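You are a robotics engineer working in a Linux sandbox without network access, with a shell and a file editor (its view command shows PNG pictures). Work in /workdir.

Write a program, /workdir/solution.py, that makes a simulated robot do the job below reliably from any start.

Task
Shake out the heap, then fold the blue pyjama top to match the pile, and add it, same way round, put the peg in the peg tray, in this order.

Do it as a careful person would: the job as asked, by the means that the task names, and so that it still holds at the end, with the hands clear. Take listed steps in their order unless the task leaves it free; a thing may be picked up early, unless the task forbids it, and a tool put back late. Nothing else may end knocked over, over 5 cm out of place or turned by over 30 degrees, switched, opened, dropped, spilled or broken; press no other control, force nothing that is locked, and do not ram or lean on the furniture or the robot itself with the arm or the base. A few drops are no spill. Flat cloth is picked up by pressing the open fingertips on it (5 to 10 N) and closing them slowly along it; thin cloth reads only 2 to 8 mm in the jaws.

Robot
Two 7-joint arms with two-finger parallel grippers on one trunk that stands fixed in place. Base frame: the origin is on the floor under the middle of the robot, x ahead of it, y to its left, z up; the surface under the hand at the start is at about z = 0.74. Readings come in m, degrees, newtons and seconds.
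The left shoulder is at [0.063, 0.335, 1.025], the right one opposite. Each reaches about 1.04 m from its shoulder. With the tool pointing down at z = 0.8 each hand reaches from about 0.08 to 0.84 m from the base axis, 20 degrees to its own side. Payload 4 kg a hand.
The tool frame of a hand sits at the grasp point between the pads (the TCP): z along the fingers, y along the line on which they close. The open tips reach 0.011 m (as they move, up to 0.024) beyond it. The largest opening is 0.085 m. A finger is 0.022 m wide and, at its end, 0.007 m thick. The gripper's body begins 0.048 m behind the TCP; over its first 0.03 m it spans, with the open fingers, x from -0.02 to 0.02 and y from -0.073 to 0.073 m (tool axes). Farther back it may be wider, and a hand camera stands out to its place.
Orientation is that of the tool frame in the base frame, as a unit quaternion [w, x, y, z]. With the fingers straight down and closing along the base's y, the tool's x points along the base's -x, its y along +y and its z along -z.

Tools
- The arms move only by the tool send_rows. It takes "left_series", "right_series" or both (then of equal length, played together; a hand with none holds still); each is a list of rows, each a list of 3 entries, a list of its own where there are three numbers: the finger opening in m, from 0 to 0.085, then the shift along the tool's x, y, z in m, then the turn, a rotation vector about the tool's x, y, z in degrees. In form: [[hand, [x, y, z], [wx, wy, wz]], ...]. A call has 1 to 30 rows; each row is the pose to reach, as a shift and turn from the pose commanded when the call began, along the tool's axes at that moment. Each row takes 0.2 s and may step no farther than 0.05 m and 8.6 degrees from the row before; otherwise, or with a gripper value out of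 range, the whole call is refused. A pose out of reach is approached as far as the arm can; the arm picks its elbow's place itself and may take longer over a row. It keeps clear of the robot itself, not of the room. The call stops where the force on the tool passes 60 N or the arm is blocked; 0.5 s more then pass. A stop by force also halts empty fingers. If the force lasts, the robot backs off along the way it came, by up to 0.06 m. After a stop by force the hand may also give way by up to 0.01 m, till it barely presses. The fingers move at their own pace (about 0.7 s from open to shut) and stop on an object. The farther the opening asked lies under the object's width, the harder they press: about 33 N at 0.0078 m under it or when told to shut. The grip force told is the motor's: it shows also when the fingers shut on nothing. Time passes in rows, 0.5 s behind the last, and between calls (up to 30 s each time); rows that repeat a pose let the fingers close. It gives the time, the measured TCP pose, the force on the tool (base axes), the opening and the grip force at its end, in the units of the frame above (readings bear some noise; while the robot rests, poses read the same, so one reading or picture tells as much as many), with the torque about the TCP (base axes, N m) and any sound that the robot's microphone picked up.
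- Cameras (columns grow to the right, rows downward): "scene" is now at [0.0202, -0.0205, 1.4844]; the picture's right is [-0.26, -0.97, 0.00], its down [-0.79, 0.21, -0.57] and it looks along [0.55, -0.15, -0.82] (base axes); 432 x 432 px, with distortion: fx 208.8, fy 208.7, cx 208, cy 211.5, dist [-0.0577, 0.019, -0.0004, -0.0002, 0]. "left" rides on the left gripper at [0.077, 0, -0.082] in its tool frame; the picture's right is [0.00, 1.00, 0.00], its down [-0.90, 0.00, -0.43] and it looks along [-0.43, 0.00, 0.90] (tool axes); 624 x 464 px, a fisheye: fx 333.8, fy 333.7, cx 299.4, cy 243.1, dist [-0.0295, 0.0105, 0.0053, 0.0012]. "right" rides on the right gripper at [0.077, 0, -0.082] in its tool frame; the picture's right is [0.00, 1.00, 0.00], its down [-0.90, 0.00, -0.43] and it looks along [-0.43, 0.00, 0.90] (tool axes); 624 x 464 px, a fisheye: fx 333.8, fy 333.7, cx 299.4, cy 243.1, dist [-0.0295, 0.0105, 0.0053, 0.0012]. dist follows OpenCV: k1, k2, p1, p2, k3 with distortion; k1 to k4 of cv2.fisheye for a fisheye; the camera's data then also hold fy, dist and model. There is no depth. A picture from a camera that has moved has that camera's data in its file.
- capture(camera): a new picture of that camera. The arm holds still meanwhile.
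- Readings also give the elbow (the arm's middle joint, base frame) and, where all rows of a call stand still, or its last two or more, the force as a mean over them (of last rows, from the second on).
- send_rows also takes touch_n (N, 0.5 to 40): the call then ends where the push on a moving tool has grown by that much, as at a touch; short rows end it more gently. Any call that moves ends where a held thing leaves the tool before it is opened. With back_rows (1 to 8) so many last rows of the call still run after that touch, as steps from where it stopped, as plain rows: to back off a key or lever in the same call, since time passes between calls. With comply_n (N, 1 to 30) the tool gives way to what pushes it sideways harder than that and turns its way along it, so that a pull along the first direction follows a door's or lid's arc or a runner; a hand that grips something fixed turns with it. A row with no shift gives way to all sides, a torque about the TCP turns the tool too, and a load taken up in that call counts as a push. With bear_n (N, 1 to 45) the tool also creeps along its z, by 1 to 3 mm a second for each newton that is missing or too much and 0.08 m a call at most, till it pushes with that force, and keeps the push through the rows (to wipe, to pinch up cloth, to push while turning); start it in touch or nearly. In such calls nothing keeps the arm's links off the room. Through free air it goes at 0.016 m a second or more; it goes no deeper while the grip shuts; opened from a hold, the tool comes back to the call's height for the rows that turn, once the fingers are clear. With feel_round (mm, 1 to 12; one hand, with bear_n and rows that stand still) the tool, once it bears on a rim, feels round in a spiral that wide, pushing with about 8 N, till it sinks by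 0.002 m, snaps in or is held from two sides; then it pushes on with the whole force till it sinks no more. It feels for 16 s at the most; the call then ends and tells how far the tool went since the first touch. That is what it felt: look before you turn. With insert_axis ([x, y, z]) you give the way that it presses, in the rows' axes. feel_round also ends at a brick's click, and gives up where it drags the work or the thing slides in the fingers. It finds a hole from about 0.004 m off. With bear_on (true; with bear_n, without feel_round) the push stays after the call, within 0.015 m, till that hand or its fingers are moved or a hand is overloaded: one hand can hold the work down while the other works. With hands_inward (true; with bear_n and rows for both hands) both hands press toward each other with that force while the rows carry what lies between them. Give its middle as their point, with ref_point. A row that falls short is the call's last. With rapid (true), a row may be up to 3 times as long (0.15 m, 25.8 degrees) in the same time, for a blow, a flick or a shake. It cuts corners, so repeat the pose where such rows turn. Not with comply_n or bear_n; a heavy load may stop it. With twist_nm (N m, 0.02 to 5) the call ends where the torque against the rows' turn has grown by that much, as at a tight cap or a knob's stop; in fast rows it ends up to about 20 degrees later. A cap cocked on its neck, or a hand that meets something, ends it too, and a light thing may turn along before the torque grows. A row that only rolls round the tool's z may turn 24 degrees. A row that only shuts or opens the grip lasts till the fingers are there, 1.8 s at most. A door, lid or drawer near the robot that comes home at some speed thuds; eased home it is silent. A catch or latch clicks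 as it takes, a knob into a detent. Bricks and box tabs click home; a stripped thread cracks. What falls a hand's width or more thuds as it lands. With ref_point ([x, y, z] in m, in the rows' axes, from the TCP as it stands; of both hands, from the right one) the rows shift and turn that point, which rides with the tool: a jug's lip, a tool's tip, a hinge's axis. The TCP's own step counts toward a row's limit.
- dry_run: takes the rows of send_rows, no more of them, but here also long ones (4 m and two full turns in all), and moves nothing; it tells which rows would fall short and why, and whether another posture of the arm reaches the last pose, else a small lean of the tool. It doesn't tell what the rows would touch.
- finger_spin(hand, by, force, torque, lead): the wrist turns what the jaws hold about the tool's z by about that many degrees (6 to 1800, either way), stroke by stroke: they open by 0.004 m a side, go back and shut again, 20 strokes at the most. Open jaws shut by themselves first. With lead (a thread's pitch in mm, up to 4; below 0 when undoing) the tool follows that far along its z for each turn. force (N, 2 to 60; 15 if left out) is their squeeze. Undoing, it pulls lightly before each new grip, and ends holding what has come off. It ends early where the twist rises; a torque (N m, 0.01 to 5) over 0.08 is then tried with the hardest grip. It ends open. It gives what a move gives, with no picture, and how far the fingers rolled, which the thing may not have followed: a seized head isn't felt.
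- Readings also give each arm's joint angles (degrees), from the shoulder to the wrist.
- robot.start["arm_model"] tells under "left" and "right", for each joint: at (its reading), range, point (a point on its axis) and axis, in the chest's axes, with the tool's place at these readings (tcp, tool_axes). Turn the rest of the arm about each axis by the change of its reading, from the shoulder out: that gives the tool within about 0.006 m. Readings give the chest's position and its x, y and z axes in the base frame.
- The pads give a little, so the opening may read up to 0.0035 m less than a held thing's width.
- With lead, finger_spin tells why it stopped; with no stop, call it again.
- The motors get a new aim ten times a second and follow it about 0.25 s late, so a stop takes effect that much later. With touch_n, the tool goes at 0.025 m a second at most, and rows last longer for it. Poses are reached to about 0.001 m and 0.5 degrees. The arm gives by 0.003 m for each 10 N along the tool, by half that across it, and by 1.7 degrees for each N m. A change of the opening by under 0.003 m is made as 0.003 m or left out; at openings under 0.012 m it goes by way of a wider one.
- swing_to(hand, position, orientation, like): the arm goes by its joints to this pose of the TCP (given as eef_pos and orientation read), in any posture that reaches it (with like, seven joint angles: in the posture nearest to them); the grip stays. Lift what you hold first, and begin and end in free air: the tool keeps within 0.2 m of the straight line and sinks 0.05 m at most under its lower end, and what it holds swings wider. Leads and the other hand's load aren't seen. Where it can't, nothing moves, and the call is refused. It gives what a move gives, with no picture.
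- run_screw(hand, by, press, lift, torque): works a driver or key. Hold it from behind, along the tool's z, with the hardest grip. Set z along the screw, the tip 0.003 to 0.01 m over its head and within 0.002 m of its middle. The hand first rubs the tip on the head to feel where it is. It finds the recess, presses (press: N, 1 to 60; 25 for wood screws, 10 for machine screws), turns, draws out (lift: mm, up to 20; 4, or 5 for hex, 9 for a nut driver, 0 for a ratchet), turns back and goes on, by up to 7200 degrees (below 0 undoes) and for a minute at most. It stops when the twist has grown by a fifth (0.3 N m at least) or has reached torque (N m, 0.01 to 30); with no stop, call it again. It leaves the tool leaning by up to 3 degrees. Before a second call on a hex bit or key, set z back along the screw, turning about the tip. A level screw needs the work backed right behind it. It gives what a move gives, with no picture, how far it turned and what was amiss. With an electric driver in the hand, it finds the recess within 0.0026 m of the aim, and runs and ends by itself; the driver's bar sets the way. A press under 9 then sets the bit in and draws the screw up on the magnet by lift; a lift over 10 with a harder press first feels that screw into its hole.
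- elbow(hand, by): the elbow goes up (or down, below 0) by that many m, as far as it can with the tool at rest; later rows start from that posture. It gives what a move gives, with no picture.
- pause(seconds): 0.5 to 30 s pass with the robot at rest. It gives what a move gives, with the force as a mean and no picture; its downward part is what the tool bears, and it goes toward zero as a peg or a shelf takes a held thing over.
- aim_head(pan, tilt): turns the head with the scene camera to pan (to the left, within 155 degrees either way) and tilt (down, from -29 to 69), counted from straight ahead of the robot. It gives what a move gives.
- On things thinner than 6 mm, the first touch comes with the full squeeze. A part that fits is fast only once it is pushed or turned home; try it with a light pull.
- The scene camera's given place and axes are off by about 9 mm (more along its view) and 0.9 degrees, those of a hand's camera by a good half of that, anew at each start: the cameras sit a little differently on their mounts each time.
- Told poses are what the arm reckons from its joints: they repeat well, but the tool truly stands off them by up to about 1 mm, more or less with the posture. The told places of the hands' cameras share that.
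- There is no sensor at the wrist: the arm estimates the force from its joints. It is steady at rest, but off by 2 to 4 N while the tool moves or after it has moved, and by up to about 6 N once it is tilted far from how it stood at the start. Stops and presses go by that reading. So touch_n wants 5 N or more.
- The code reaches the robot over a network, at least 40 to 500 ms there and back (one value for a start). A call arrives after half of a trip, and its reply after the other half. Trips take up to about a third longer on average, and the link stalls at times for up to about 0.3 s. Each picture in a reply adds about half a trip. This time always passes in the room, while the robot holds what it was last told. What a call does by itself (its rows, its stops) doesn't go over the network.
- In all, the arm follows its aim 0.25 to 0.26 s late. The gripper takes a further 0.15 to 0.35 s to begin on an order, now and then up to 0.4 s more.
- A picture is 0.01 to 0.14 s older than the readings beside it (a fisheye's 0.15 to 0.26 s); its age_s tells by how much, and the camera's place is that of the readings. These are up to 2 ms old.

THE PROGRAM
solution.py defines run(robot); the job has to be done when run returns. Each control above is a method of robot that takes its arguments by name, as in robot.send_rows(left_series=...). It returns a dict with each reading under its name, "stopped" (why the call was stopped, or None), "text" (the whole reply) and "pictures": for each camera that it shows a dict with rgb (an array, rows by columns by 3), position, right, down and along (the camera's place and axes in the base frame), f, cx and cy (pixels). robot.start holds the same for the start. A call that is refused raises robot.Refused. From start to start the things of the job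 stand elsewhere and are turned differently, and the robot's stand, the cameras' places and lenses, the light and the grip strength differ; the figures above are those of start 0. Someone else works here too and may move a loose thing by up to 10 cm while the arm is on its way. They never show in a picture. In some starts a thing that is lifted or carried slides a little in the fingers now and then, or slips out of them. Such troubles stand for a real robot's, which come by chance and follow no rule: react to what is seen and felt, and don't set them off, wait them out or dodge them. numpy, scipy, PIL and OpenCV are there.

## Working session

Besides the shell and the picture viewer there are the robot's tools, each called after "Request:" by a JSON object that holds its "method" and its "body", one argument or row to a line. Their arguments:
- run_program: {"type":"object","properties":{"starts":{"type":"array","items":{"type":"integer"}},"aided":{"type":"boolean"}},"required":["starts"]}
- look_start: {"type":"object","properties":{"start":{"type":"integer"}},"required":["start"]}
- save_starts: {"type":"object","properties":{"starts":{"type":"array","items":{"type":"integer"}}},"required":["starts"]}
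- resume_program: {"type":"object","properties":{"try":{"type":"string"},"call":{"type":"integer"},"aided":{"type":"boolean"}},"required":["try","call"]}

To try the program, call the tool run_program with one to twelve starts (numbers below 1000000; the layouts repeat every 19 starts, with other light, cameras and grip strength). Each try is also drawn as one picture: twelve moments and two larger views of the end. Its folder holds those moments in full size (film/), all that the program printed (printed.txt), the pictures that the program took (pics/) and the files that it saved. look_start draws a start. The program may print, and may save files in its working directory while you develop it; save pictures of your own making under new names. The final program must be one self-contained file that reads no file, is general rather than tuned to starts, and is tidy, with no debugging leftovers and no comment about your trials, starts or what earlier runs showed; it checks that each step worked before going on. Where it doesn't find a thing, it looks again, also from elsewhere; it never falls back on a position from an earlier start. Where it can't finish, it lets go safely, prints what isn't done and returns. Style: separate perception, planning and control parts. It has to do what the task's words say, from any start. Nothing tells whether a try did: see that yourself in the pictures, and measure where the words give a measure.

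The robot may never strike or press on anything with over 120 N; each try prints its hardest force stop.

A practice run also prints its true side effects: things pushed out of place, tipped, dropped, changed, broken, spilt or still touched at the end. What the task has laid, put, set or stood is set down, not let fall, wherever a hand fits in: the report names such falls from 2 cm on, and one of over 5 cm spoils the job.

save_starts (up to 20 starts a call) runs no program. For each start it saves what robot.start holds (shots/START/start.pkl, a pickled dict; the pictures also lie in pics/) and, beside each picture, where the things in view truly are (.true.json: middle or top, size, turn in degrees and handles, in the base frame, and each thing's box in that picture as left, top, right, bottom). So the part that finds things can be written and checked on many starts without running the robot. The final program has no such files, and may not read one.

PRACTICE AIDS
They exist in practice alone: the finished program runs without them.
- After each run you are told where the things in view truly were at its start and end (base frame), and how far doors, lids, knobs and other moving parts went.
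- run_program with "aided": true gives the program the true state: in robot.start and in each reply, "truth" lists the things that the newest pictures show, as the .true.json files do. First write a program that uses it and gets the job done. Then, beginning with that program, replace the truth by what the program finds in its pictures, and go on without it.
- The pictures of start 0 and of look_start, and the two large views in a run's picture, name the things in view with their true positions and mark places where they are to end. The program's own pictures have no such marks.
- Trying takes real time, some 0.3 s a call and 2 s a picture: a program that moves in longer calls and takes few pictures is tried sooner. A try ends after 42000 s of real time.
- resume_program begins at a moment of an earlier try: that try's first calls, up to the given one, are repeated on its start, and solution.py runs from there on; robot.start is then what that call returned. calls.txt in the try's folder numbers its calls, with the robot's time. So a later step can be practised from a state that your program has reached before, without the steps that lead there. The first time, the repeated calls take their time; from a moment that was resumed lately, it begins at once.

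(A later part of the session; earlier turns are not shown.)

```bash
cd /workdir && cat src/e_task.py && cat src/devlog.py src/devtail.py && cat ed.py ev2.sh
```

```text
# ------------------------------------------------------------------------------------------ task

SHAKES, FOLDS = 30, 8    # how often these are tried at most
PATIENCE = 3000          # seconds after which the top is not folded anew


class Job:
    """The steps of the job; each looks at what it did before the next begins."""

    VIEWPOINTS = np.array([(0.45, 0.1), (0.45, -0.35), (0.45, 0.4), (0.45, -0.6), (0.7, 0.2), (0.7, -0.4), (0.3, -0.1)])

    def __init__(self, robot):
        self.hands = Hands(robot)
        self.room = self.planner = None

    def find(self, name, near, altitude=0.58, height=None):
        """The patch of a thing: looked for round a point first, then all over the table."""
        found = None
        for xy in (np.asarray(near), *self.VIEWPOINTS):
            for _ in range(3):
                hand = 'left' if xy[1] > (-0.08 if name == 'top' else 0.08) else 'right'
                camera = self.hands.look_from(hand, self.hands.arms[hand].vantage(xy + (0, 0.02 * SIDE[hand]), altitude))
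                patch = View(camera, height or LOOKS[name].height).find(name)
                if not patch:
                    break
                found = patch if not found or patch.whole or patch.area > found.area else found
                if patch.whole and length(patch.middle - xy) < 0.3 * altitude:
                    return patch
                xy = patch.better_viewpoint()
            if found:
                return found
            altitude = 0.58
        raise Failed(f'the {name} is nowhere to be seen')

    def calibrate(self, hand, name, xy, others):
        """Learn how a hand's camera sits from views of a thing and from other poses. Gives the corrected pictures."""
        arm = self.hands.arms[hand]
        xy = xy + 0.04 * unit(heading(arm.shoulder[:2] - xy))
        poses = others + [camera_pose(xy, 0.45, 180 + arm.side * turn) for turn in (70, -110)]
        cameras = [self.hands.look_from(hand, pose) for pose in poses]
        self.hands.mount_error[hand] = mount_error(cameras, name)
        return [remounted(camera, self.hands.mount_error[hand]) for camera in cameras]

    def survey(self):
        """Calibrate both hand cameras and map the table."""
        left, right = (self.hands.arms[hand] for hand in HANDS)
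        xy = self.find('pile', self.VIEWPOINTS[1]).middle
        cameras = self.calibrate('right', 'pile', xy, [right.vantage(xy + (dx, 0), 0.45, pitch=5) for dx in (-0.07, 0.12)])
        piles = [View(camera, LOOKS['pile'].height).find('pile') for camera in cameras]
        if not all(piles):
            raise Failed('the pile does not show from all sides')
        pile = read_pile(self.find('pile', piles[-1].middle, 0.45, outline_height(*piles[:2])))
        xy = self.find('top', self.VIEWPOINTS[0]).middle
        cameras = self.calibrate('left', 'top', xy, [left.vantage(xy + (0.14, 0.12), 0.55), left.vantage(xy - (0.14, 0), 0.45, pitch=0)])
        edge = np.vstack([View(camera, 0).table_edge() for camera in cameras])
        if not len(edge):
            raise Failed("the table's edge does not show")
        self.room = Room(np.median(edge[:, 0]), View(cameras[0], 0).sharp_outlines(), self.find('top', xy), pile)
        self.planner = Planner(self.hands.arms, self.room)

    def look(self):
        return self.find('top', (self.room.hem_x - 0.22, self.room.lane))

    def look_at_pile(self):
        pile = self.room.pile
        self.room.pile = read_pile(self.find('pile', pile.frame.origin, 0.45, pile.patch.view.height))

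    def let_go(self):
        """Lay down the cloth that the hands hold, over the lane, and lift them clear."""
        hands = self.hands
        holding = [hand for hand in HANDS if hands.holds(hand)]
        empty = [hand for hand in HANDS if hand not in holding]
        hands.set_opening({hand: 0.04 for hand in empty if hands.opening[hand] < 0.03})
        for hand in empty:
            hands.raise_hand(hand, 0.17)
        tips = {hand: hands.fingertips(hand) for hand in holding}
        if any(tip[2] - TABLE_Z > self.room.support(tip[:2]) + 0.04 for tip in tips.values()):
            middle = np.mean(list(tips.values()), 0)
            for hand in empty:
                hands.shift({hand: (0, 0.15 * SIDE[hand], 0)})
                with suppress(Failed):
                    hands.swing(hand, hands.rest_pose(hand))
            stations = (above(self.room.spot(self.room.edge + 0.35), max(middle[2] - TABLE_Z, 0.3)),
                        above(self.room.spot(self.room.edge + 0.15), 0.03))
            hands.move({hand: [hands.lower_to(hand, station + (tip - middle) * (0.6, 0.6, 0)) for station in stations]
                        for hand, tip in tips.items()})
        hands.set_opening(dict.fromkeys(holding, 0.04))
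        for hand in holding:
            hands.raise_hand(hand, 0.17)

    def shake_out(self, kind, routes):
        """Lift the top, shake it and lay it down again."""
        hands = self.hands
        hands.pick_up(routes, 0.03 if kind == 'hem' else 0.033)
        hanging = 4 if kind == 'tip' else 5
        hands.carry(routes, 3, hanging)
        if kind not in ('tip', 'hem'):
            routes = hands.stretch(routes, hanging)
            hanging += 1
        hands.shake(routes, (0.05, 0, -0.03) if kind == 'hem' else (0, 0, -0.1))
        hands.carry(routes, hanging)
        hands.release(routes)

    def spread_out(self, done):
        """Shake the top out till it lies flat on its front, collar toward the robot. Gives its patch and frame."""
        for attempt in range(SHAKES):
            try:
                lie = Lie(self.look())
                body = done and ready_to_fold(self.room, lie, 0.6 if attempt < 12 else 0.35)
                if body:
                    return lie.top, body
                kind, routes = plan_shake(self.planner, lie, done)
                done.append(kind)
                self.shake_out(kind, routes)
            except Failed:
                self.let_go()
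        raise Failed('the top never lay flat')

    def fold(self, top, body):
        """Fold the sides in and the hem up. Gives the packet's patch and the heading of its collar."""
        along = np.linspace(0.04, 0.36, 9)
        crease = self.room.pile.size[1] / 2 - np.interp(along, (0, 0.32), (TAPER, 0))
        for side in (1, -1):
            routes = self.planner.routes(ways_to_fold_side(self.room, top, body, side))
            self.hands.fold_over(routes, body.angle - 90 * side, EDGE_PINCH[0])
            top = self.look()
            if side == 1:
                body = fit_body(top, body, side)[0]
            beyond = [(side * top.span(body, 0, u)).max() for u in along] - crease
            if beyond.max() > 0.024 or beyond.min() < -0.028:
                raise Failed('a side did not fold in straight')
        routes = self.planner.routes(ways_to_fold_in_half(top, body))
        self.hands.fold_over(routes, body.angle, DEEP_PINCH[0])
        top = self.find('top', body.world((0.33, 0)), 0.5, 0.015)
        if not is_square(top, body.angle, self.room.pile):
            raise Failed('the packet is not square')
        return top, body.angle

    def add_to_pile(self, top, collar):
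        """Lay the packet on the pile, and lay it anew while it is not square on it."""
        hands, pile, aim = self.hands, self.room.pile, np.zeros(2)
        for _ in range(3):
            routes = self.planner.routes(ways_to_pile(self.room, top, *top.rectangle(collar), aim))
            collar = pile.frame.angle
            hands.pick_up(routes, 0.04, step=0.025)
            hands.carry(routes, 3, 5, step=0.025)
            hands.carry(routes, 5, step=0.03)
            hands.release(routes, stroke=-0.015 * unit(collar))
            top = self.find('top', pile.frame.origin, 0.45, pile.height + 0.015)
            if not is_neat(top, pile):
                raise Failed('the packet does not lie neatly on the pile')
            edges = pile.frame.local(top.outline)
            edges = np.array([edges.min(0) + pile.size / 2, edges.max(0) - pile.size / 2])
            if np.abs(edges).max() < 0.019:
                return
            aim = aim - 0.7 * edges.mean(0).clip(-0.03, 0.03)
        raise Failed('the packet does not lie square on the pile')

    def fold_and_pile(self):
        self.survey()
        shakes = []
        for attempts_left in range(FOLDS - 1, -1, -1):
            flat = self.spread_out(shakes)
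            try:
                packet = self.fold(*flat)
                self.look_at_pile()
                return self.add_to_pile(*packet)
            except Failed:
                if not attempts_left or self.hands.reading['time_s'] > PATIENCE:
                    raise
                self.let_go()

    def move_peg(self, peg, tray):
        """Take the peg and set it down in the tray, looking last thing before each descent."""
        hands = self.hands
        routes = self.planner.routes(ways_for_peg(peg, tray))
        (hand, route), = routes.items()
        over, grip, lifted, brought, floor, _ = route.poses
        hands.reach(routes, 0.05)
        if not View(hands.picture(hand), peg.view.height).still_shows('peg', peg):
            raise Failed('the peg has been moved')
        hands.move({hand: [(grip[0] + 0.025 * UP, grip[1])]})
        hands.move({hand: [grip]}, step=0.005, touch_n=8)
        if not hands.is_at(hand, grip, 0.006, 3):
            raise Failed('the fingers met something over the peg')
        hands.set_opening({hand: 0})
        try:
            if not 0.008 < hands.width(hand) < 0.028:
                raise Failed('the fingers missed the peg')
            hands.carry(routes, 2, 4, step=0.03)
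            if not View(hands.picture(hand), tray.view.height).still_shows('tray', tray):
                raise Failed('the tray has been moved')
            if not self.set_down(hand, floor):
                raise Failed('the peg met something over the tray')
        except Failed:
            if hands.holds(hand):
                hands.raise_hand(hand, 0.075)
                hands.move({hand: [lifted]}, step=0.03)
                self.set_down(hand, grip)
            raise
        hands.release(routes, 0.036)

    def set_down(self, hand, pose):
        """Lower the peg till it rests. Returns whether it got down to the table or to a thin floor on it."""
        self.hands.move({hand: [(pose[0] + 0.04 * UP, pose[1])]}, step=0.02)
        for _ in range(2):
            self.hands.move({hand: [pose]}, step=0.005, touch_n=6)
            if self.hands.is_at(hand, pose, 0.009, 3):
                return True
        return False

    def put_peg_away(self):
        peg, tray, problem = (self.VIEWPOINTS[1],) * 2 + (None,)
        for _ in range(8):
            patches = self.find('tray', tray, 0.4), self.find('peg', peg, 0.4)
            tray, peg = (patch.middle for patch in patches)
            if (sample(patches[0].distance, patches[1].outline) < 0).all():
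                return
            try:
                self.move_peg(*patches[::-1])
                peg = tray
            except Failed as failure:
                problem = failure
                self.hands.set_opening({hand: 0.036 for hand in HANDS if self.hands.opening[hand] == 0})
                self.let_go()
        raise Failed(f'the peg is not in the tray: {problem}')


def run(robot):
    job = Job(robot)
    steps = [('shaking out the top, folding it and adding it to the pile', job.fold_and_pile),
             ('putting the peg in its tray', job.put_peg_away)]
    try:
        while steps:
            steps[0][1]()
            steps.pop(0)
    except Failed as failure:
        print(f'Not done: {"; ".join(name for name, _ in steps)} ({failure}).')
    with suppress(Failed):
        job.let_go()
        job.hands.go({})


# ======== development only ========
import time, json, pickle, traceback
LOG = open('log.txt', 'w')
np.set_printoptions(precision=3, suppress=True, linewidth=200, legacy='1.25')
def log(*a): print(*a, file=LOG, flush=True)
DEV = dict(calls=0, truth={}, n=0)
def _brief(r):
    out = ['t=%.1f' % r['time_s']]
    for h in HANDS:
        out.append('%s p%s f%s w%.4f q%s' % (h[0].upper(), np.round(r[h+'_eef_pos'], 3).tolist(), r[h+'_contact_force'], r[h+'_gripper_width'], np.round(r[h+'_joint angles']).astype(int).tolist()))
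    out += [l for l in r['text'].split('\n') if not l.startswith(('time_s', 'left_', 'right_', 'chest', 'head pan')) and 'allow a turn' not in l]
    if r['stopped']: out.append('STOPPED')
    return ' | '.join(out).replace(', ', ',')
_call = Hands.call
def _logged(self, tool, **kw):
    t = time.time()
    try: r = _call(self, tool, **kw)
    except Failed as e: log('REFUSED', tool, kw.get('hand'), kw.get('position'), e); raise
    DEV['calls'] += 1
    if tool == 'capture':
        DEV['truth'] = {x['name']: x for x in r.get('truth') or [] if 'centre' in x}
        log('#%d cap %s' % (DEV['calls'], kw['camera']), json.dumps({k: v for k, v in DEV['truth'].get('blue pyjama top', {}).items() if k in ('top_z', 'own_corners', 'lies_open', 'neck')}))
    else:
        name = tool if tool != 'send_rows' else 'rows%d' % len(kw.get('left_series', kw.get('right_series'))) + ''.join(' ' + k for k in kw if 'series' not in k)
        log('#%d %s %.0fs' % (DEV['calls'], name, time.time() - t), _brief(r))
    return r
Hands.call = _logged

_finit = Failed.__init__
def _failed(self, *a):
    log('FAILED:', *a); Exception.__init__(self, *a)
Failed.__init__ = _failed
_cheapest = Planner.cheapest
def _cheap(self, ways):
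    c, r = _cheapest(self, ways)
    log('   plan', list(ways), 'cost %.2f' % c)
    return c, r
Planner.cheapest = _cheap
def _px(xy): return tuple(int(round(v)) for v in ((CORNER - np.asarray(xy)[:2]) / CELL)[::-1])
def _save():
    if DEV.get('img') is not None: cv2.imwrite(DEV['imgname'], DEV['img'][..., ::-1])
_find = Job.find
def _found(self, name, *a, **k):
    p = _find(self, name, *a, **k)
    DEV['n'] += 1
    img = p.view.rgb.copy(); img[~p.view.seen] //= 3
    DEV['img'], DEV['imgname'], DEV['patch'] = img, 'look_%02d_%s.jpg' % (DEV['n'], name), p
    cv2.putText(img, '%d #%d %s' % (DEV['n'], DEV['calls'], name), (5, 20), 0, 0.6, (255, 255, 0), 2)
    pickle.dump(p.view.camera, open('look_%02d_%s.pkl' % (DEV['n'], name), 'wb'))
    fr, size = p.rectangle()
    log('LOOK', DEV['n'], name, 'mid', p.middle, 'area %.4f' % p.area, 'whole', p.whole, 'rect', size, '%.1f' % fr.angle, 'print', p.shows_print() if name == 'top' else '')
    _save()
    return p
Job.find = _found
_pinch = Hands.pick_up
def _pinched(self, routes, opening, **kw):
    img = DEV['img']
    for h, r in routes.items():
        col = (255, 0, 0) if h == 'left' else (0, 255, 0)
        pts = [p + TIP * q.apply(UP) for p, q in r.poses[1:-1]]
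        cv2.circle(img, _px(pts[0]), 5, col, 2)
        for a, b in zip(pts, pts[1:]): cv2.line(img, _px(a), _px(b), col, 1)
        log('   route', h, [np.round(p, 3).tolist() for p in pts], 'tilts', [int(np.degrees(np.arccos(-q.apply(UP)[2].clip(-1, 1)))) for p, q in r.poses])
    _save()
    return _pinch(self, routes, opening, **kw)
Hands.pick_up = _pinched
def _traced(cls, name):
    f = getattr(cls, name)
    def g(self, *a, **k):
        label = a[0] if name == 'shake_out' else name
        log('=== %s (after call %d, t=%.0f)' % (label, DEV['calls'], self.hands.reading['time_s']))
        if DEV.get('img') is not None and name not in ('let_go',):
            cv2.putText(DEV['img'], label, (5, 45), 0, 0.6, (255, 255, 0), 2); _save()
        return f(self, *a, **k)
    setattr(cls, name, g)
for _n in ('survey', 'let_go', 'shake_out', 'fold', 'add_to_pile', 'move_peg'): _traced(Job, _n)
_survey = Job.survey
def _surveyed(self):
    _survey(self)
    r = self.room
    log('ROOM edge %.3f lane %.3f hem_x %.3f pile' % (r.edge, r.lane, r.hem_x), r.pile.frame.origin, '%.1f' % r.pile.frame.angle, r.pile.size, '%.3f' % r.pile.height, 'err', self.hands.mount_error)
    pickle.dump(dict(mount=self.hands.mount_error, edge=r.edge, others=r.others, lane=r.lane, hem_x=r.hem_x, pilecam=r.pile.patch.view.camera, pileh=r.pile.patch.view.height, start={k: self.hands.robot.start[k] for k in ('arm_model', 'chest position', 'chest axes')}), open('room.pkl', 'wb'))
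Job.survey = _surveyed
_fit_body = fit_body
def fit_body(top, guess, folded=0):
    fr, fit = _fit_body(top, guess, folded)
    log('   fit', fr.origin, '%.1f' % fr.angle, 'fit %.2f' % fit)
    return fr, fit
_linit = Lie.__init__
def _lie(self, top):
    _linit(self, top)
    if top.area > 0.07 and DEV.get('img') is not None:
        for line, side in product(CUT.values(), (1, -1)):
            for p in self.frame.world(spaced(line, 0.012) * (1, side)): cv2.circle(DEV['img'], _px(p), 1, (90, 0, 90), -1)
        _save()
Lie.__init__ = _lie
SHAKES = 14
FOLDS = 4
PATIENCE = 1000

_run = run
def run(robot):
    try: _run(robot)
    except BaseException as e: log(traceback.format_exc()); print('CRASH', repr(e)[:200])
def sub(f, a, b):
    s = open(f).read(); assert s.count(a) == 1, (f, a[:50], s.count(a)); open(f, 'w').write(s.replace(a, b))
def between(f, a, z, b):
    s = open(f).read(); i = s.index(a); j = s.index(z, i); open(f, 'w').write(s[:i] + b + s[j:])
A, B, C, D, E, V = ['src/' + n + '.py' for n in ('a_head', 'b_perception', 'c_planning', 'd_control', 'e_task', 'devlog')]
#!/bin/bash
# ev2.sh RUNPREFIX : one line per run
for d in /workdir/runs/$1*; do echo "--- $(basename $d) $(grep ROOM $d/log.txt | cut -c1-85)"; grep -E '^(===|FAILED|LOOK [0-9]+ top|Traceback|[A-Za-z]*Error)' $d/log.txt | grep -v "swing_to was refused" | grep -v "=== let_go" | sed -E -e 's/^LOOK ([0-9]+) top.*/\1/' -e 's/^=== (\w+) .*t=([0-9]+).*/\1@\2/' -e 's/^FAILED: (.*)/<\1>/' | tr '\n' ' '; echo; done
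```

```bash
cd /workdir && cat t12.py; echo ------; cat t6.py; echo ------; cat t7.py; echo -----; cat t9.py; echo ----; cat looks.py; echo ---; cat big2.py; ls runs | tr '\n' ' '; nproc; free -g
```

```text
"""rooms: true tub and board against the mapped outlines"""
from sv import *
import t6,os,re
def truth(layout):
    T={}
    for f in glob.glob(f'shots/{layout}/pics/*.true.json'):
        j=json.load(open(f))
        for v in j.values():
            if isinstance(v,list):
                for t in v:
                    if 'centre' in t: T[t['name']]=t
    return T
def box(t):
    f=Frame(*t['centre'][:2],t['yaw']); s=np.array(t['size'][:2])/2
    return f.world(s*[(1,1),(1,-1),(-1,-1),(-1,1),(1,1)])
RUNS={}
for d in sorted(glob.glob('runs/*/room.pkl')):
    run=d.split('/')[1]
    if int(run[:3])>=19: RUNS[int(run.split('start')[1])%19]=run
if __name__=='__main__':
  ims=[]
  for L in range(19):
    T=truth(L); im=np.full((*GRID,3),255,np.uint8)
    msg=''
    if L in RUNS:
        room=t6.room_of(RUNS[L]).room; im[room.others<0.001]=(0,0,0)
        if 'washing tub' in T:
            b=spaced(box(T['washing tub']),0.01); b=b[b[:,1]<T['washing tub']['centre'][1]-0.08]
            o=GRID_XY[(room.others<0.001)]; o=o[(abs(o[:,0]-T['washing tub']['centre'][0])<0.01)&(o[:,1]>0.15)]
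            msg='rim true %.3f mapped %.3f'%(b[abs(b[:,0]-T['washing tub']['centre'][0]).argmin(),1],o[:,1].min())
        cv2.line(im,px((room.edge,0.7)),px((room.edge,-0.7)),(0,150,0),1)
    for n in ('washing tub','linen board','peg tray'):
        if n in T: cv2.polylines(im,[np.array([px(p) for p in box(T[n])])],False,(0,0,255),2)
    print(L,RUNS.get(L),T.get('washing tub',{}).get('centre'),T.get('washing tub',{}).get('size'),T.get('washing tub',{}).get('yaw'),T['linen board']['centre'],msg)
    cv2.putText(im,str(L),(30,130),0,1.5,(255,0,0),3); ims.append(cv2.resize(im[80:460],None,fx=0.5,fy=0.5,interpolation=cv2.INTER_AREA))
  ims.append(ims[0]*0)
  cv2.imwrite('view/a.png',np.vstack([np.hstack(ims[i:i+4]) for i in range(0,20,4)]))
------
from sv import *
import data
def room_of(run):
    r = pickle.load(open(glob.glob('runs/' + run + '*/room.pkl')[0], 'rb'))
    room = Room.__new__(Room); room.edge, room.others, room.lane, room.hem_x = r['edge'], r['others'], r['lane'], r['hem_x']
    room.pile = read_pile(View(r['pilecam'], r['pileh']).find('pile'))
    return Planner({h: Arm(r['start'], h) for h in HANDS}, room)
if __name__ == '__main__':
  pl = room_of(sys.argv[1])
  for name, c, T in data.states(sys.argv[1:], old='old' in sys.argv):
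    top = View(c, 0.004).find('top')
    if not top or top.area < 0.07: continue
    lie = Lie(top); out = []
    for h in open_edges(lie):
        ways = {'hem': ways_by_hem}.get(h.kind, ways_by_two_points)(pl.room, top, h)
        out.append('%s t%.0f %s' % (h.kind, turn_to_face(h.points), ['%.1f' % pl.cheapest(w)[0] for w in ways]))
    print(name, 'up' if top.shows_print() else 'down', 'fit %.2f' % fit_body(top, lie.frame)[1], [[int(1000 * lie.corner(n, s)[1]) for s in (1, -1)] for n in CORNERS], *out)
------
from sv import *
import t6, pickle
def load(run, n): return View(pickle.load(open(glob.glob('runs/%s/look_%02d_*.pkl' % (run, n))[0], 'rb')), 0.004).find('top')
def moved(top, by):
    import types
    line = top.outline + by
    return Patch(types.SimpleNamespace(seen=np.ones(GRID, bool), height=0.004), np.array([px(p) for p in line], np.int32)[:, None])
def explain(pl, ways, full=True):
    room = pl.room
    c, routes = pl.cheapest(ways); print('cost %.2f' % c, {h: '%.2f' % pl.options(h, w)[0].cost for h, w in ways.items()})
    if not full: return
    B = {}
    for h, r in routes.items():
        arm = pl.arms[h]; q = r.posture[None]; bs = []
        for p, R in r.poses:
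            q = arm.follow(q, p[None], Rotation.concatenate([R]), 8); bs.append(arm.balls(q)[0]); 
            print('   ', h, p, 'z', R.apply(UP).round(2), 'tilt %.0f' % np.degrees(np.arccos(-R.apply(UP)[2].clip(-1, 1))), q[0].round().astype(int), 'room %.3f' % room.gaps(bs[-1]).min())
        B[h] = np.array(bs)
    g = length(B['left'][:, :, None] - B['right'][:, None]) - Arm.RADII[:, None] - Arm.RADII
    print('   gaps', g.min((1, 2)), np.unravel_index(g.argmin(), g.shape))
if __name__ == '__main__':
    top0 = load('020_start1', 1); body0 = fit_body(top0, Lie(top0).frame)[0]
    for run in ('019_start1', '019_start4', '019_start5'):
        pl = t6.room_of(run); room = pl.room
        for dx in (0, 0.04):
            by = np.array([room.edge + 0.465 + dx, room.lane]) - body0.origin
            top = moved(top0, by); body = Frame(*(body0.origin + by), body0.angle)
            print(run, room.edge, room.lane, dx)
            for side in (1, -1):
                for w in ways_to_fold_side(room, top, body, side, 0.03): explain(pl, w, len(sys.argv) > 1 and run == sys.argv[1] and dx == 0)
-----
"""t9.py RUN:n ... or prefixes: neatness of packets on the pile"""
from sv import *
import t6,re,os
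items=[]
for a in sys.argv[1:]:
    if ':' in a: items.append(a.split(':')); continue
    for d in sorted(glob.glob('runs/'+a+'*')):
        on=False
        for l in open(d+'/log.txt'):
            if l.startswith('==='): on='add_to_pile' in l
            m=re.match(r'LOOK (\d+) top',l)
            if on and m: items.append((os.path.basename(d),m.group(1)))
for run,n in items:
    rr=run if os.path.exists(f'runs/{run}/room.pkl') else '019_start1'
    pile=t6.room_of(rr).room.pile
    ps=[f for f in sorted(glob.glob(f'runs/{run}/look_*_pile.pkl')) if int(f.split('look_')[1].split('_')[0])<int(n)]
    if ps: pile=read_pile(View(pickle.load(open(ps[-1],'rb')),pile.patch.view.height).find('pile'))
    top=View(pickle.load(open(f'runs/{run}/look_{int(n):02d}_top.pkl','rb')),pile.height+0.015).find('top')
    frame,size=top.rectangle(pile.frame.angle); (u,w),dk=neckline(top,frame,size)
    sides = np.abs([top.span(frame, 0, x) for x in np.linspace(-0.4, 0.35, 16) * size[0]])
    e=pile.frame.local(top.outline); e=np.r_[e.min(0)+pile.size/2,e.max(0)-pile.size/2]
    print(f'{run}:{n}',size,'turn %.0f'%(frame.angle-pile.frame.angle),'fill %.2f'%(top.area/size.prod()),'bulge',(sides-np.median(sides,0)).max(0),'neck depth %.3f w %.3f dark %.3f'%(size[0]/2-u,w,dk),'edges',(e*1000).round().astype(int),is_neat(top,pile))
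os.system('python3 big2.py '+' '.join(f'{r}:{n}:0.065' for r,n in items[-12:]))
----
"""looks.py RUNDIR... [first last]: contact sheet of annotated looks -> view/a.png"""
import sys, glob, cv2, numpy as np
dirs = [a for a in sys.argv[1:] if not a.lstrip('-').isdigit()]
nums = [int(a) for a in sys.argv[1:] if a.lstrip('-').isdigit()]
ims = []
for d in dirs:
    for dd in sorted(glob.glob('runs/' + d + '*')):
        fs = sorted(glob.glob(dd + '/look_*.jpg'), key=lambda f: int(f.split('look_')[1].split('_')[0]))
        if nums:
            fs = fs[nums[0]:] if nums[0] < 0 else [f for f in fs if nums[0] <= int(f.split('look_')[1].split('_')[0]) <= nums[-1]]
        else:
            fs = [f for f in fs if 'top' in f][2:]
        for f in fs:
            im = cv2.imread(f)
            head = im[:52, :260].copy()
            im = im[70:470, 130:660].copy()
            m = (head[..., 1] > 200) & (head[..., 2] > 200) & (head[..., 0] < 90)
            im[:52, :260][m] = (0, 0, 255)
            cv2.putText(im, dd[5:], (5, 390), 0, 0.6, (0, 0, 255), 2)
            ims.append(im)
cols = 4 if len(ims) > 6 else 3 if len(ims) > 2 else len(ims)
while len(ims) % cols: ims.append(ims[0] * 0)
sheet = np.vstack([np.hstack(ims[i:i + cols]) for i in range(0, len(ims), cols)])
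s = min(1, 1600 / sheet.shape[1])
cv2.imwrite('view/a.png', cv2.resize(sheet, None, fx=s, fy=s, interpolation=cv2.INTER_AREA))
print(len(ims), sheet.shape)
---
"""big2.py RUN:n[:h] ...: enlarged looks -> view/a.png"""
import sys, glob, cv2, numpy as np, pickle, sv
from big import fine, truth_of
ims = []
for a in sys.argv[1:]:
    run, n, *h = a.split(':'); n = int(n); h = float(h[0]) if h else 0.006
    d = glob.glob('runs/' + run)[0]
    cam = pickle.load(open(glob.glob(d + '/look_%02d_*.pkl' % n)[0], 'rb'))
    p = sv.View(cam, h).find('top'); mid = (p.outline.min(0) + p.outline.max(0)) / 2
    cell = 0.001 if p.area > 0.045 else 0.0006
    im = np.ascontiguousarray(fine(cam, mid, cell, h=h)[..., ::-1]); im = np.clip((im.astype(float) - 40) * 1.35, 0, 255).astype(np.uint8)
    t = truth_of(d, n)
    if t:
        for c, name in zip(t['own_corners'] + [t['neck']], ['H', 'H', 's', 's', 'n']):
            q = tuple(int(v) for v in (260 - (np.array(c[:2]) - mid) / cell)[::-1]); cv2.circle(im, q, 3, (0, 0, 255), -1); cv2.putText(im, '%s%d' % (name, round((c[2] - 0.74) * 1000)), (q[0] + 4, q[1] - 4), 0, 0.45, (0, 0, 200), 1)
    cv2.putText(im, a, (5, 20), 0, 0.7, (0, 0, 255), 2); ims.append(im)
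while len(ims) % 3 and len(ims) > 3: ims.append(ims[0] * 0)
cv2.imwrite('view/a.png', np.vstack([np.hstack(ims[i:i + 3]) for i in range(0, len(ims), 3)]))
003_start0 004_start0 004_start1 004_start4 005_start1 006_start0 006_start1 006_start13 006_start17 006_start5 006_start7 007_start0 008_start5 009_start0 010_start0 011_start0 012_start0 013_start0 015_start15 016_start0 016_start1 016_start11 016_start17 016_start18 016_start4 016_start6 016_start9 017_start1 017_start11 017_start17 017_start19 017_start23 017_start28 017_start37 017_start6 018_start0 019_start1 019_start4 019_start5 020_start1 021_start1 022_start1 023_start1 024_start1 025_start24 025_start30 025_start34 025_start42 026_start1 027_start38 027_start40 027_start41 027_start44 027_start45 027_start46 027_start47 027_start48 027_start50 027_start51 2
               total        used        free      shared  buff/cache   available
Mem:               3           0           3           0           0           3
Swap:              0           0           0
```

```bash
cd /workdir && cat sv.py && cat data.py && python3 t12.py && ls runs/027_start40 | head -50 && ls runs/027_start40/pics | head -30
```

```text
import pickle,sys,glob,cv2,json,numpy as np,geo
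exec(''.join(open(f).read() for f in sorted(glob.glob('src/[a-c]_*.py'))))
np.set_printoptions(precision=3, suppress=True, linewidth=200, legacy='1.25')
def load(run): return pickle.load(open(glob.glob(f'runs/{run}/survey.pkl')[0],'rb'))
def cam(path,opening=0.085):
    c=geo.load(path); c['axes']=np.array([c[n] for n in ('right','down','along')]); c['position']=np.array(c['position'])
    A=np.array([[0,1,0],[-0.902,0,-0.431],[-0.431,0,0.902]])
    R=Rotation.from_matrix(c['axes'].T@A); c['clear']=clear_pixels(c,c['position']-R.apply(CAMERA),R,opening); return c
def px(xy): return tuple(((CORNER-np.asarray(xy)[:2])/CELL)[::-1].round().astype(int).tolist())
def lefts(pat): return [f for f in sorted(glob.glob(f'runs/{pat}/pics/*_left.png')) if '000_' not in f and geo.load(f)['position'][2]>1.25]
import sv, glob, pickle, json, numpy as np
from big import truth_of
def states(pats=('018_',), old=False):
    for pat in pats:
        for d in sorted(glob.glob('runs/' + pat + '*')):
            for f in sorted(glob.glob(d + '/look_*_top.pkl')):
                n = int(f.split('look_')[1].split('_')[0])
                if n > 5: yield d[5:].replace('start', '') + ':%d' % n, pickle.load(open(f, 'rb')), truth_of(d, n)
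    if old:
        for f in sv.lefts('00[6-9]*') + sv.lefts('01[0-3]*'):
            yield f[5:].replace('/pics/', ':').replace('_left.png', '').replace('start', ''), sv.cam(f), None
0 027_start38 None None None [0.37, -0.321, 0.744] 
1 019_start1 None None None [0.359, -0.289, 0.744] 
2 027_start40 None None None [0.412, -0.205, 0.744] 
3 027_start41 None None None [0.414, -0.242, 0.744] 
4 025_start42 None None None [0.367, -0.336, 0.744] 
5 025_start24 None None None [0.457, -0.165, 0.744] 
6 027_start44 None None None [0.453, -0.287, 0.744] 
7 027_start45 None None None [0.422, -0.27, 0.744] 
8 027_start46 None None None [0.483, -0.243, 0.744] 
9 027_start47 None None None [0.371, -0.246, 0.744] 
10 027_start48 None None None [0.477, -0.232, 0.744] 
11 025_start30 None None None [0.46, -0.157, 0.744] 
12 027_start50 None None None [0.389, -0.206, 0.744] 
13 027_start51 None None None [0.415, -0.276, 0.744] 
14 None None None None [0.378, -0.233, 0.744] 
15 025_start34 None None None [0.532, -0.296, 0.744] 
16 None None None None [0.353, -0.346, 0.744] 
17 None None None None [0.475, -0.179, 0.744] 
18 None None None None [0.408, -0.224, 0.744] 
calls.txt
film
film.png
log.txt
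look_01_pile.jpg
look_01_pile.pkl
look_02_pile.jpg
look_02_pile.pkl
look_03_top.jpg
look_03_top.pkl
look_04_top.jpg
look_04_top.pkl
look_05_top.jpg
look_05_top.pkl
look_06_top.jpg
look_06_top.pkl
look_07_top.jpg
look_07_top.pkl
look_08_top.jpg
look_08_top.pkl
look_09_top.jpg
look_09_top.pkl
look_10_top.jpg
look_10_top.pkl
look_11_top.jpg
look_11_top.pkl
look_12_top.jpg
look_12_top.pkl
look_13_top.jpg
look_13_top.pkl
look_14_top.jpg
look_14_top.pkl
look_15_top.jpg
look_15_top.pkl
look_16_top.jpg
look_16_top.pkl
look_17_top.jpg
look_17_top.pkl
look_18_top.jpg
look_18_top.pkl
pics
printed.txt
room.pkl
solution.py
000_left.json
000_left.png
000_right.json
000_right.png
000_scene.json
000_scene.png
004_right.json
004_right.png
006_right.json
006_right.png
009_right.json
009_right.png
012_right.json
012_right.png
015_right.json
015_right.png
017_right.json
017_right.png
021_left.json
021_left.png
024_left.json
024_left.png
026_left.json
026_left.png
029_left.json
029_left.png
032_left.json
032_left.png
034_left.json
034_left.png
```

View /workdir/view/a.png

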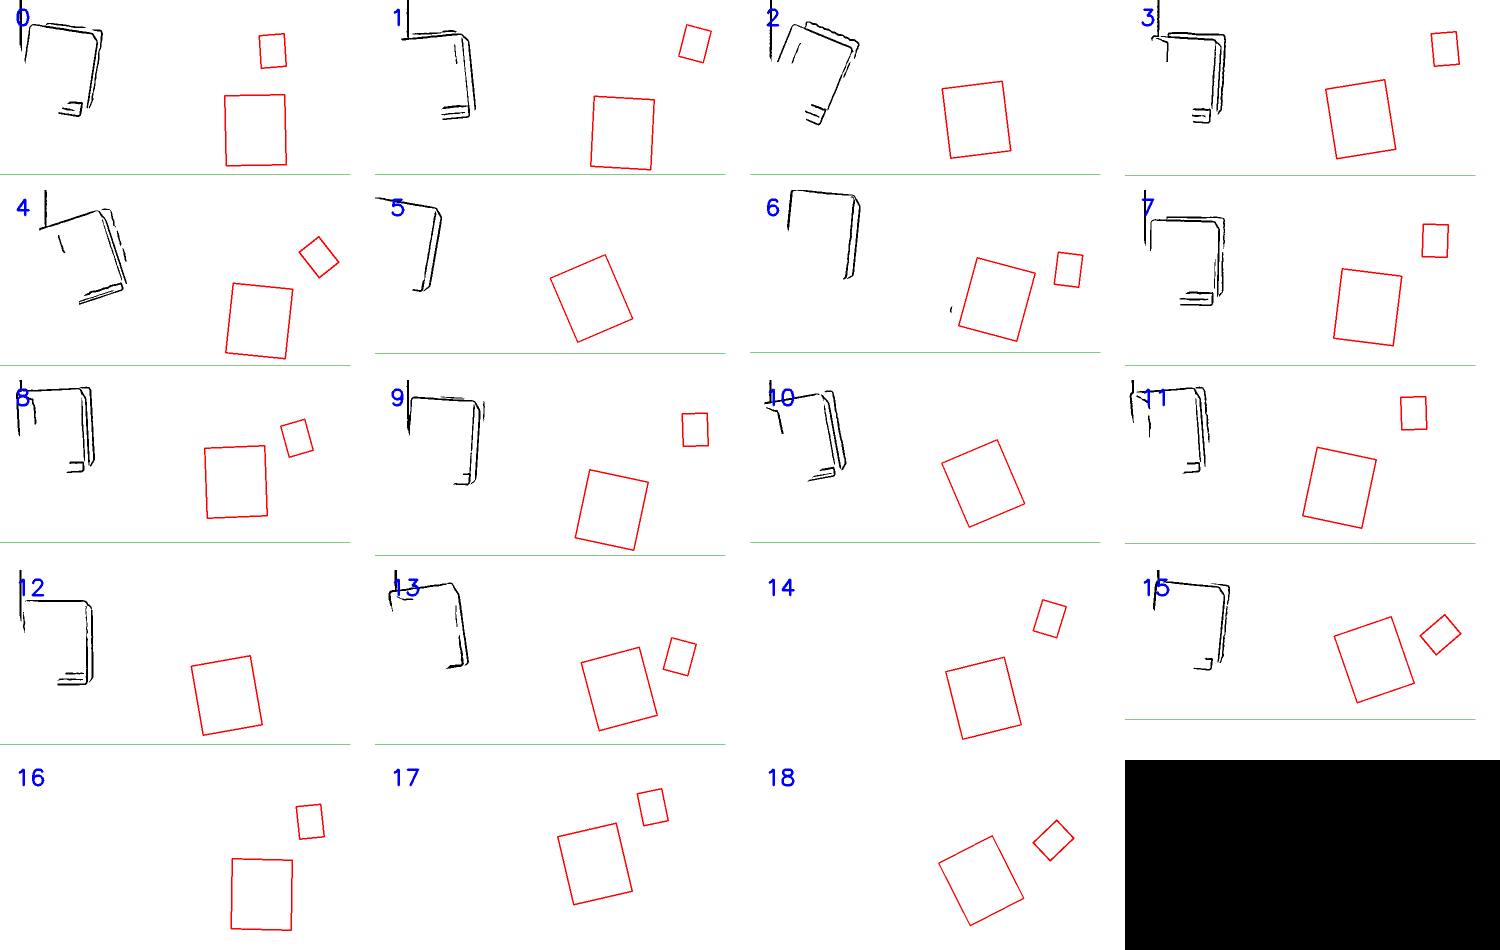

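```bash
cd /workdir && python3 -c "
import cv2,numpy as np
d='runs/027_start40/pics/'
ims=[cv2.imread(d+n) for n in ('021_left.png','024_left.png','026_left.png','029_left.png','032_left.png')]
s=cv2.imread(d+'000_scene.png'); s=cv2.resize(s,(464,464)); s=np.hstack([s,np.zeros((464,160,3),np.uint8)])
ims=[s]+ims
cv2.imwrite('view/a.png',np.vstack([np.hstack(ims[:3]),np.hstack(ims[3:])]))
"; head -60 runs/027_start40/log.txt | cut -c1-200
```

```text
=== survey (after call 0, t=0)
#1 swing_to 4s t=4.2 | L p[0.437,0.46,1.146] f[-0.1,-0.5,-0.3] w0.0851 q[-42,9,-14,80,-12,87,119] | R p[0.493,-0.45,1.059] f[0.2,-0.1,0.0] w0.0851 q[24,27,64,82,-24,85,-141]
#2 swing_to 13s t=17.9 | L p[0.436,0.46,1.146] f[-0.6,0.0,-0.5] w0.0851 q[-42,9,-14,80,-12,87,119] | R p[0.483,-0.43,1.23] f[0.7,0.4,0.4] w0.0851 q[-38,8,-14,69,-16,90,114]
#3 cap right {"top_z": 0.851, "own_corners": [[0.374, 0.115, 0.741], [0.446, 0.123, 0.741], [0.502, 0.021, 0.741], [0.398, 0.196, 0.741]], "lies_open": 0.2, "neck": [0.537, 0.096, 0.745]}
LOOK 1 pile mid [ 0.404 -0.209] area 0.0370 whole True rect [0.22  0.187] 8.4 print 
#4 swing_to 3s t=20.9 | L p[0.437,0.46,1.146] f[-0.7,-0.5,-0.9] w0.0851 q[-42,9,-14,80,-12,87,119] | R p[0.342,-0.269,1.095] f[0.6,0.4,1.6] w0.0851 q[-15,-7,-12,105,-13,78,95]
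#5 cap right {"top_z": 0.851, "own_corners": [[0.374, 0.115, 0.741], [0.446, 0.123, 0.741], [0.502, 0.021, 0.741], [0.398, 0.196, 0.741]], "lies_open": 0.2, "neck": [0.537, 0.096, 0.745]}
#6 swing_to 3s t=23.5 | L p[0.437,0.46,1.146] f[-0.4,-1.2,0.3] w0.0851 q[-42,9,-14,80,-12,87,119] | R p[0.533,-0.269,1.094] f[0.2,0.6,0.1] w0.0851 q[-9,19,-14,76,-6,80,88]
#7 cap right {"top_z": 0.851, "own_corners": [[0.374, 0.115, 0.741], [0.446, 0.123, 0.741], [0.502, 0.021, 0.741], [0.398, 0.196, 0.741]], "lies_open": 0.2, "neck": [0.537, 0.096, 0.745]}
#8 swing_to 14s t=34.7 | L p[0.436,0.46,1.146] f[0.4,0.1,-0.5] w0.0851 q[-42,9,-14,80,-12,87,119] | R p[0.346,-0.167,1.095] f[0.2,0.6,-1.3] w0.0851 q[30,5,-10,93,11,86,-111]
#9 cap right {"top_z": 0.851, "own_corners": [[0.374, 0.115, 0.741], [0.446, 0.123, 0.741], [0.502, 0.021, 0.741], [0.398, 0.196, 0.741]], "lies_open": 0.2, "neck": [0.537, 0.096, 0.745]}
#10 swing_to 13s t=47.1 | L p[0.436,0.46,1.146] f[-0.1,-0.6,0.9] w0.0851 q[-42,9,-14,80,-12,87,119] | R p[0.387,-0.279,1.095] f[0.3,0.4,-0.5] w0.0851 q[-11,6,-12,93,-9,86,110]
#11 cap right {"top_z": 0.851, "own_corners": [[0.374, 0.115, 0.741], [0.446, 0.123, 0.741], [0.502, 0.021, 0.741], [0.398, 0.196, 0.741]], "lies_open": 0.2, "neck": [0.537, 0.096, 0.745]}
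#12 swing_to 3s t=50.1 | L p[0.436,0.46,1.146] f[-0.2,-0.3,0.3] w0.0851 q[-42,9,-14,80,-12,87,119] | R p[0.444,-0.288,1.101] f[-1.3,0.9,-0.9] w0.0851 q[-14,-4,-9,104,-15,61,102]
#13 cap right {"top_z": 0.851, "own_corners": [[0.374, 0.115, 0.741], [0.446, 0.123, 0.741], [0.502, 0.021, 0.741], [0.398, 0.196, 0.741]], "lies_open": 0.2, "neck": [0.537, 0.096, 0.745]}
LOOK 2 pile mid [ 0.41  -0.208] area 0.0381 whole True rect [0.225 0.185] 9.1 print 
#14 swing_to 2s t=52.8 | L p[0.437,0.46,1.146] f[-0.5,-0.8,1.0] w0.0851 q[-42,9,-14,80,-12,87,119] | R p[0.436,-0.46,1.146] f[0.7,1.4,0.7] w0.0851 q[-44,9,-17,81,-12,87,119]
#15 swing_to 3s t=56.0 | L p[0.482,0.18,1.231] f[-0.4,0.4,0.2] w0.0851 q[2,4,-16,73,-3,81,74] | R p[0.436,-0.46,1.146] f[0.7,0.7,0.7] w0.0851 q[-44,9,-17,81,-12,87,119]
#16 cap left {"top_z": 0.851, "own_corners": [[0.374, 0.115, 0.741], [0.446, 0.123, 0.741], [0.502, 0.021, 0.741], [0.398, 0.196, 0.741]], "lies_open": 0.2, "neck": [0.537, 0.096, 0.745]}
LOOK 3 top mid [0.46  0.111] area 0.0286 whole True rect [0.241 0.162] 128.4 print False
#17 swing_to 2s t=58.9 | L p[0.632,0.29,1.201] f[0.4,0.1,0.1] w0.0851 q[-11,24,-16,53,-4,83,89] | R p[0.436,-0.46,1.146] f[0.6,1.0,0.5] w0.0851 q[-44,9,-17,81,-12,87,119]
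#18 cap left {"top_z": 0.851, "own_corners": [[0.374, 0.115, 0.741], [0.446, 0.123, 0.741], [0.502, 0.021, 0.741], [0.398, 0.196, 0.741]], "lies_open": 0.2, "neck": [0.537, 0.096, 0.745]}
#19 swing_to 3s t=63.1 | L p[0.319,0.171,1.095] f[0.0,0.5,0.5] w0.0851 q[2,-4,-17,102,-12,78,73] | R p[0.436,-0.46,1.146] f[0.5,0.6,0.8] w0.0851 q[-44,9,-17,81,-12,87,119]
#20 cap left {"top_z": 0.851, "own_corners": [[0.374, 0.115, 0.741], [0.446, 0.123, 0.741], [0.502, 0.021, 0.741], [0.398, 0.196, 0.741]], "lies_open": 0.2, "neck": [0.537, 0.096, 0.745]}
#21 swing_to 8s t=73.9 | L p[0.404,0.074,1.094] f[1.3,-0.9,-0.7] w0.0851 q[38,19,-8,75,12,90,-116] | R p[0.436,-0.46,1.146] f[0.4,0.4,0.6] w0.0851 q[-44,9,-17,81,-12,87,119]
#22 cap left {"top_z": 0.851, "own_corners": [[0.374, 0.115, 0.741], [0.446, 0.123, 0.741], [0.502, 0.021, 0.741], [0.398, 0.196, 0.741]], "lies_open": 0.2, "neck": [0.537, 0.096, 0.745]}
#23 swing_to 10s t=85.8 | L p[0.446,0.187,1.094] f[0.5,-0.2,-0.7] w0.0851 q[-2,15,-19,82,-6,85,94] | R p[0.436,-0.46,1.146] f[0.1,0.8,0.2] w0.0851 q[-44,9,-17,81,-12,87,119]
#24 cap left {"top_z": 0.851, "own_corners": [[0.374, 0.115, 0.741], [0.446, 0.123, 0.741], [0.502, 0.021, 0.741], [0.398, 0.196, 0.741]], "lies_open": 0.2, "neck": [0.537, 0.096, 0.745]}
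#25 swing_to 2s t=88.4 | L p[0.493,0.191,1.231] f[-0.1,0.2,0.0] w0.0851 q[-1,5,-16,72,-4,81,77] | R p[0.437,-0.46,1.146] f[0.3,0.6,0.1] w0.0851 q[-44,9,-17,81,-12,87,119]
#26 cap left {"top_z": 0.851, "own_corners": [[0.374, 0.115, 0.741], [0.446, 0.123, 0.741], [0.502, 0.021, 0.741], [0.398, 0.196, 0.741]], "lies_open": 0.2, "neck": [0.537, 0.096, 0.745]}
LOOK 4 top mid [0.454 0.114] area 0.0288 whole True rect [0.242 0.162] 129.0 print False
ROOM edge 0.191 lane 0.160 hem_x 0.700 pile [ 0.411 -0.208] 9.1 [0.225 0.185] 0.049 err {'left': array([ 0.003,  0.004, -0.004,  0.005, -0.006,  0.012]), 'right': array([ 0.006,  0.003, -0.006, -0.002
#27 swing_to 1s t=90.2 | L p[0.513,0.24,1.231] f[-0.3,-0.1,-0.5] w0.0851 q[-6,7,-13,70,-7,82,85] | R p[0.437,-0.46,1.146] f[0.3,0.7,0.2] w0.0851 q[-44,9,-17,81,-12,87,119]
#28 cap left {"top_z": 0.851, "own_corners": [[0.374, 0.115, 0.741], [0.446, 0.123, 0.741], [0.502, 0.021, 0.741], [0.398, 0.196, 0.741]], "lies_open": 0.2, "neck": [0.537, 0.096, 0.745]}
LOOK 5 top mid [0.453 0.113] area 0.0288 whole True rect [0.243 0.163] 129.9 print False
   plan ['left'] cost 0.00
   plan ['right'] cost 0.00
=== tip (after call 28, t=90)
   route left [[0.396, 0.193, 0.752], [0.419, 0.183, 1.01], [0.471, 0.16, 1.313], [0.751, 0.16, 1.205], [0.591, 0.16, 0.99], [0.271, 0.16, 0.755]] tilts [0, 0, 0, 24, 38, 0, 5, 0]
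#29 rows1 2s t=93.0 | L p[0.513,0.24,1.231] f[-0.6,-0.4,-0.6] w0.0329 q[-6,7,-13,70,-7,82,85] | R p[0.436,-0.46,1.146] f[0.2,0.7,0.1] w0.0851 q[-44,9,-17,81,-12,87,119]
#30 swing_to 6s t=100.7 | L p[0.396,0.193,0.946] f[1.2,-0.2,-0.4] w0.0329 q[20,14,-2,110,1,56,-52] | R p[0.436,-0.46,1.146] f[0.0,0.9,0.6] w0.0851 q[-44,9,-17,81,-12,87,119]
#31 rows6 14s t=102.8 | L p[0.395,0.193,0.776] f[0.2,-0.2,0.5] w0.0329 q[21,34,-1,122,2,24,-52] | R p[0.436,-0.46,1.146] f[-0.3,0.9,0.7] w0.0851 q[-44,9,-17,81,-12,87,119]
#32 rows6 bear_n 86s t=107.2 | L p[0.397,0.192,0.769] f[1.7,-0.8,7.0] w0.0032 q[21,35,-1,122,2,22,-52] | R p[0.436,-0.46,1.146] f[-0.3,0.9,0.7] w0.0851 q[-44,9,-17,81,-12,87,119]
#33 rows6 49s t=109.1 | L p[0.418,0.183,1.032] f[-0.1,-0.9,-0.3] w0.0032 q[21,12,-1,96,0,73,-51] | R p[0.436,-0.46,1.146] f[0.1,0.9,0.7] w0.0851 q[-44,9,-17,81,-12,87,119]
#34 rows7 36s t=111.2 | L p[0.463,0.164,1.333] f[0.4,0.2,-0.9] w0.0032 q[21,7,-1,50,0,100,-51] | R p[0.436,-0.46,1.146] f[0.2,0.7,0.8] w0.0851 q[-44,9,-17,81,-12,87,119]
#35 rows8 rapid 52s t=114.8 | L p[0.463,0.163,1.333] f[0.8,0.2,-0.6] w0.0032 q[20,7,-2,50,0,100,-51] | R p[0.436,-0.46,1.146] f[0.1,0.2,0.5] w0.0851 q[-44,9,-17,81,-12,87,119]
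#36 rows22 74s t=120.1 | L p[0.272,0.158,0.778] f[1.2,-0.7,-0.2] w0.0029 q[38,30,0,133,1,23,-68] | R p[0.436,-0.46,1.146] f[0.0,0.2,0.6] w0.0851 q[-44,9,-17,81,-12,87,119]
#37 rows1 19s t=121.4 | L p[0.272,0.158,0.779] f[1.1,-0.5,0.0] w0.0319 q[38,30,0,133,1,23,-68] | R p[0.436,-0.46,1.146] f[0.0,0.3,0.7] w0.0851 q[-44,9,-17,81,-12,87,119]
#38 rows5 26s t=123.2 | L p[0.271,0.16,0.948] f[0.7,0.7,0.5] w0.0319 q[38,3,-1,124,0,53,-67] | R p[0.437,-0.46,1.146] f[0.1,0.4,0.7] w0.0851 q[-44,9,-17,81,-12,87,119]
#39 swing_to 6s t=131.7 | L p[0.513,0.24,1.23] f[0.2,0.8,0.9] w0.0319 q[-7,7,-14,70,-7,83,85] | R p[0.436,-0.46,1.146] f[-0.4,0.7,1.3] w0.0851 q[-44,9,-17,81,-12,87,119]
#40 rows1 2s t=133.3 | L p[0.513,0.24,1.23] f[0.0,-0.6,0.0] w0.0851 q[-7,6,-14,70,-7,82,85] | R p[0.436,-0.46,1.146] f[-0.4,0.7,1.2] w0.0851 q[-44,9,-17,81,-12,87,119]
#41 cap left {"top_z": 0.788, "own_corners": [[0.44, 0.188, 0.742], [0.598, 0.082, 0.742], [0.587, 0.204, 0.75], [0.312, 0.14, 0.741]], "lies_open": 0.34, "neck": [0.467, 0.223, 0.742]}
LOOK 6 top mid [0.439 0.149] area 0.0501 whole True rect [0.381 0.166] 176.5 print False
   fit [0.306 0.161] -3.6 fit 0.00
   plan ['left', 'right'] cost 0.97
   plan ['left', 'right'] cost 1.03
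=== ends (after call 41, t=133)
   route left [[0.258, 0.135, 0.75], [0.276, 0.161, 0.932], [0.364, 0.266, 1.122], [0.491, 0.32, 1.241], [0.491, 0.4, 1.24], [0.741, 0.4, 1.133], [0.561, 0.4, 0.972], [0.291, 0.42, 0.756]] tilts [11, 
   route right [[0.59, 0.097, 0.748], [0.585, 0.079, 0.931], [0.558, 0.014, 1.12], [0.491, 0.0, 1.243], [0.491, -0.08, 1.242], [0.741, -0.08, 1.132], [0.561, -0.08, 0.97], [0.291, -0.06, 0.753]] tilts
#42 rows1 2s t=136.8 | L p[0.513,0.24,1.23] f[0.0,-0.7,-0.1] w0.0329 q[-7,6,-14,70,-7,82,85] | R p[0.436,-0.46,1.146] f[-0.5,0.8,1.3] w0.0333 q[-44,9,-17,81,-12,87,119]
```

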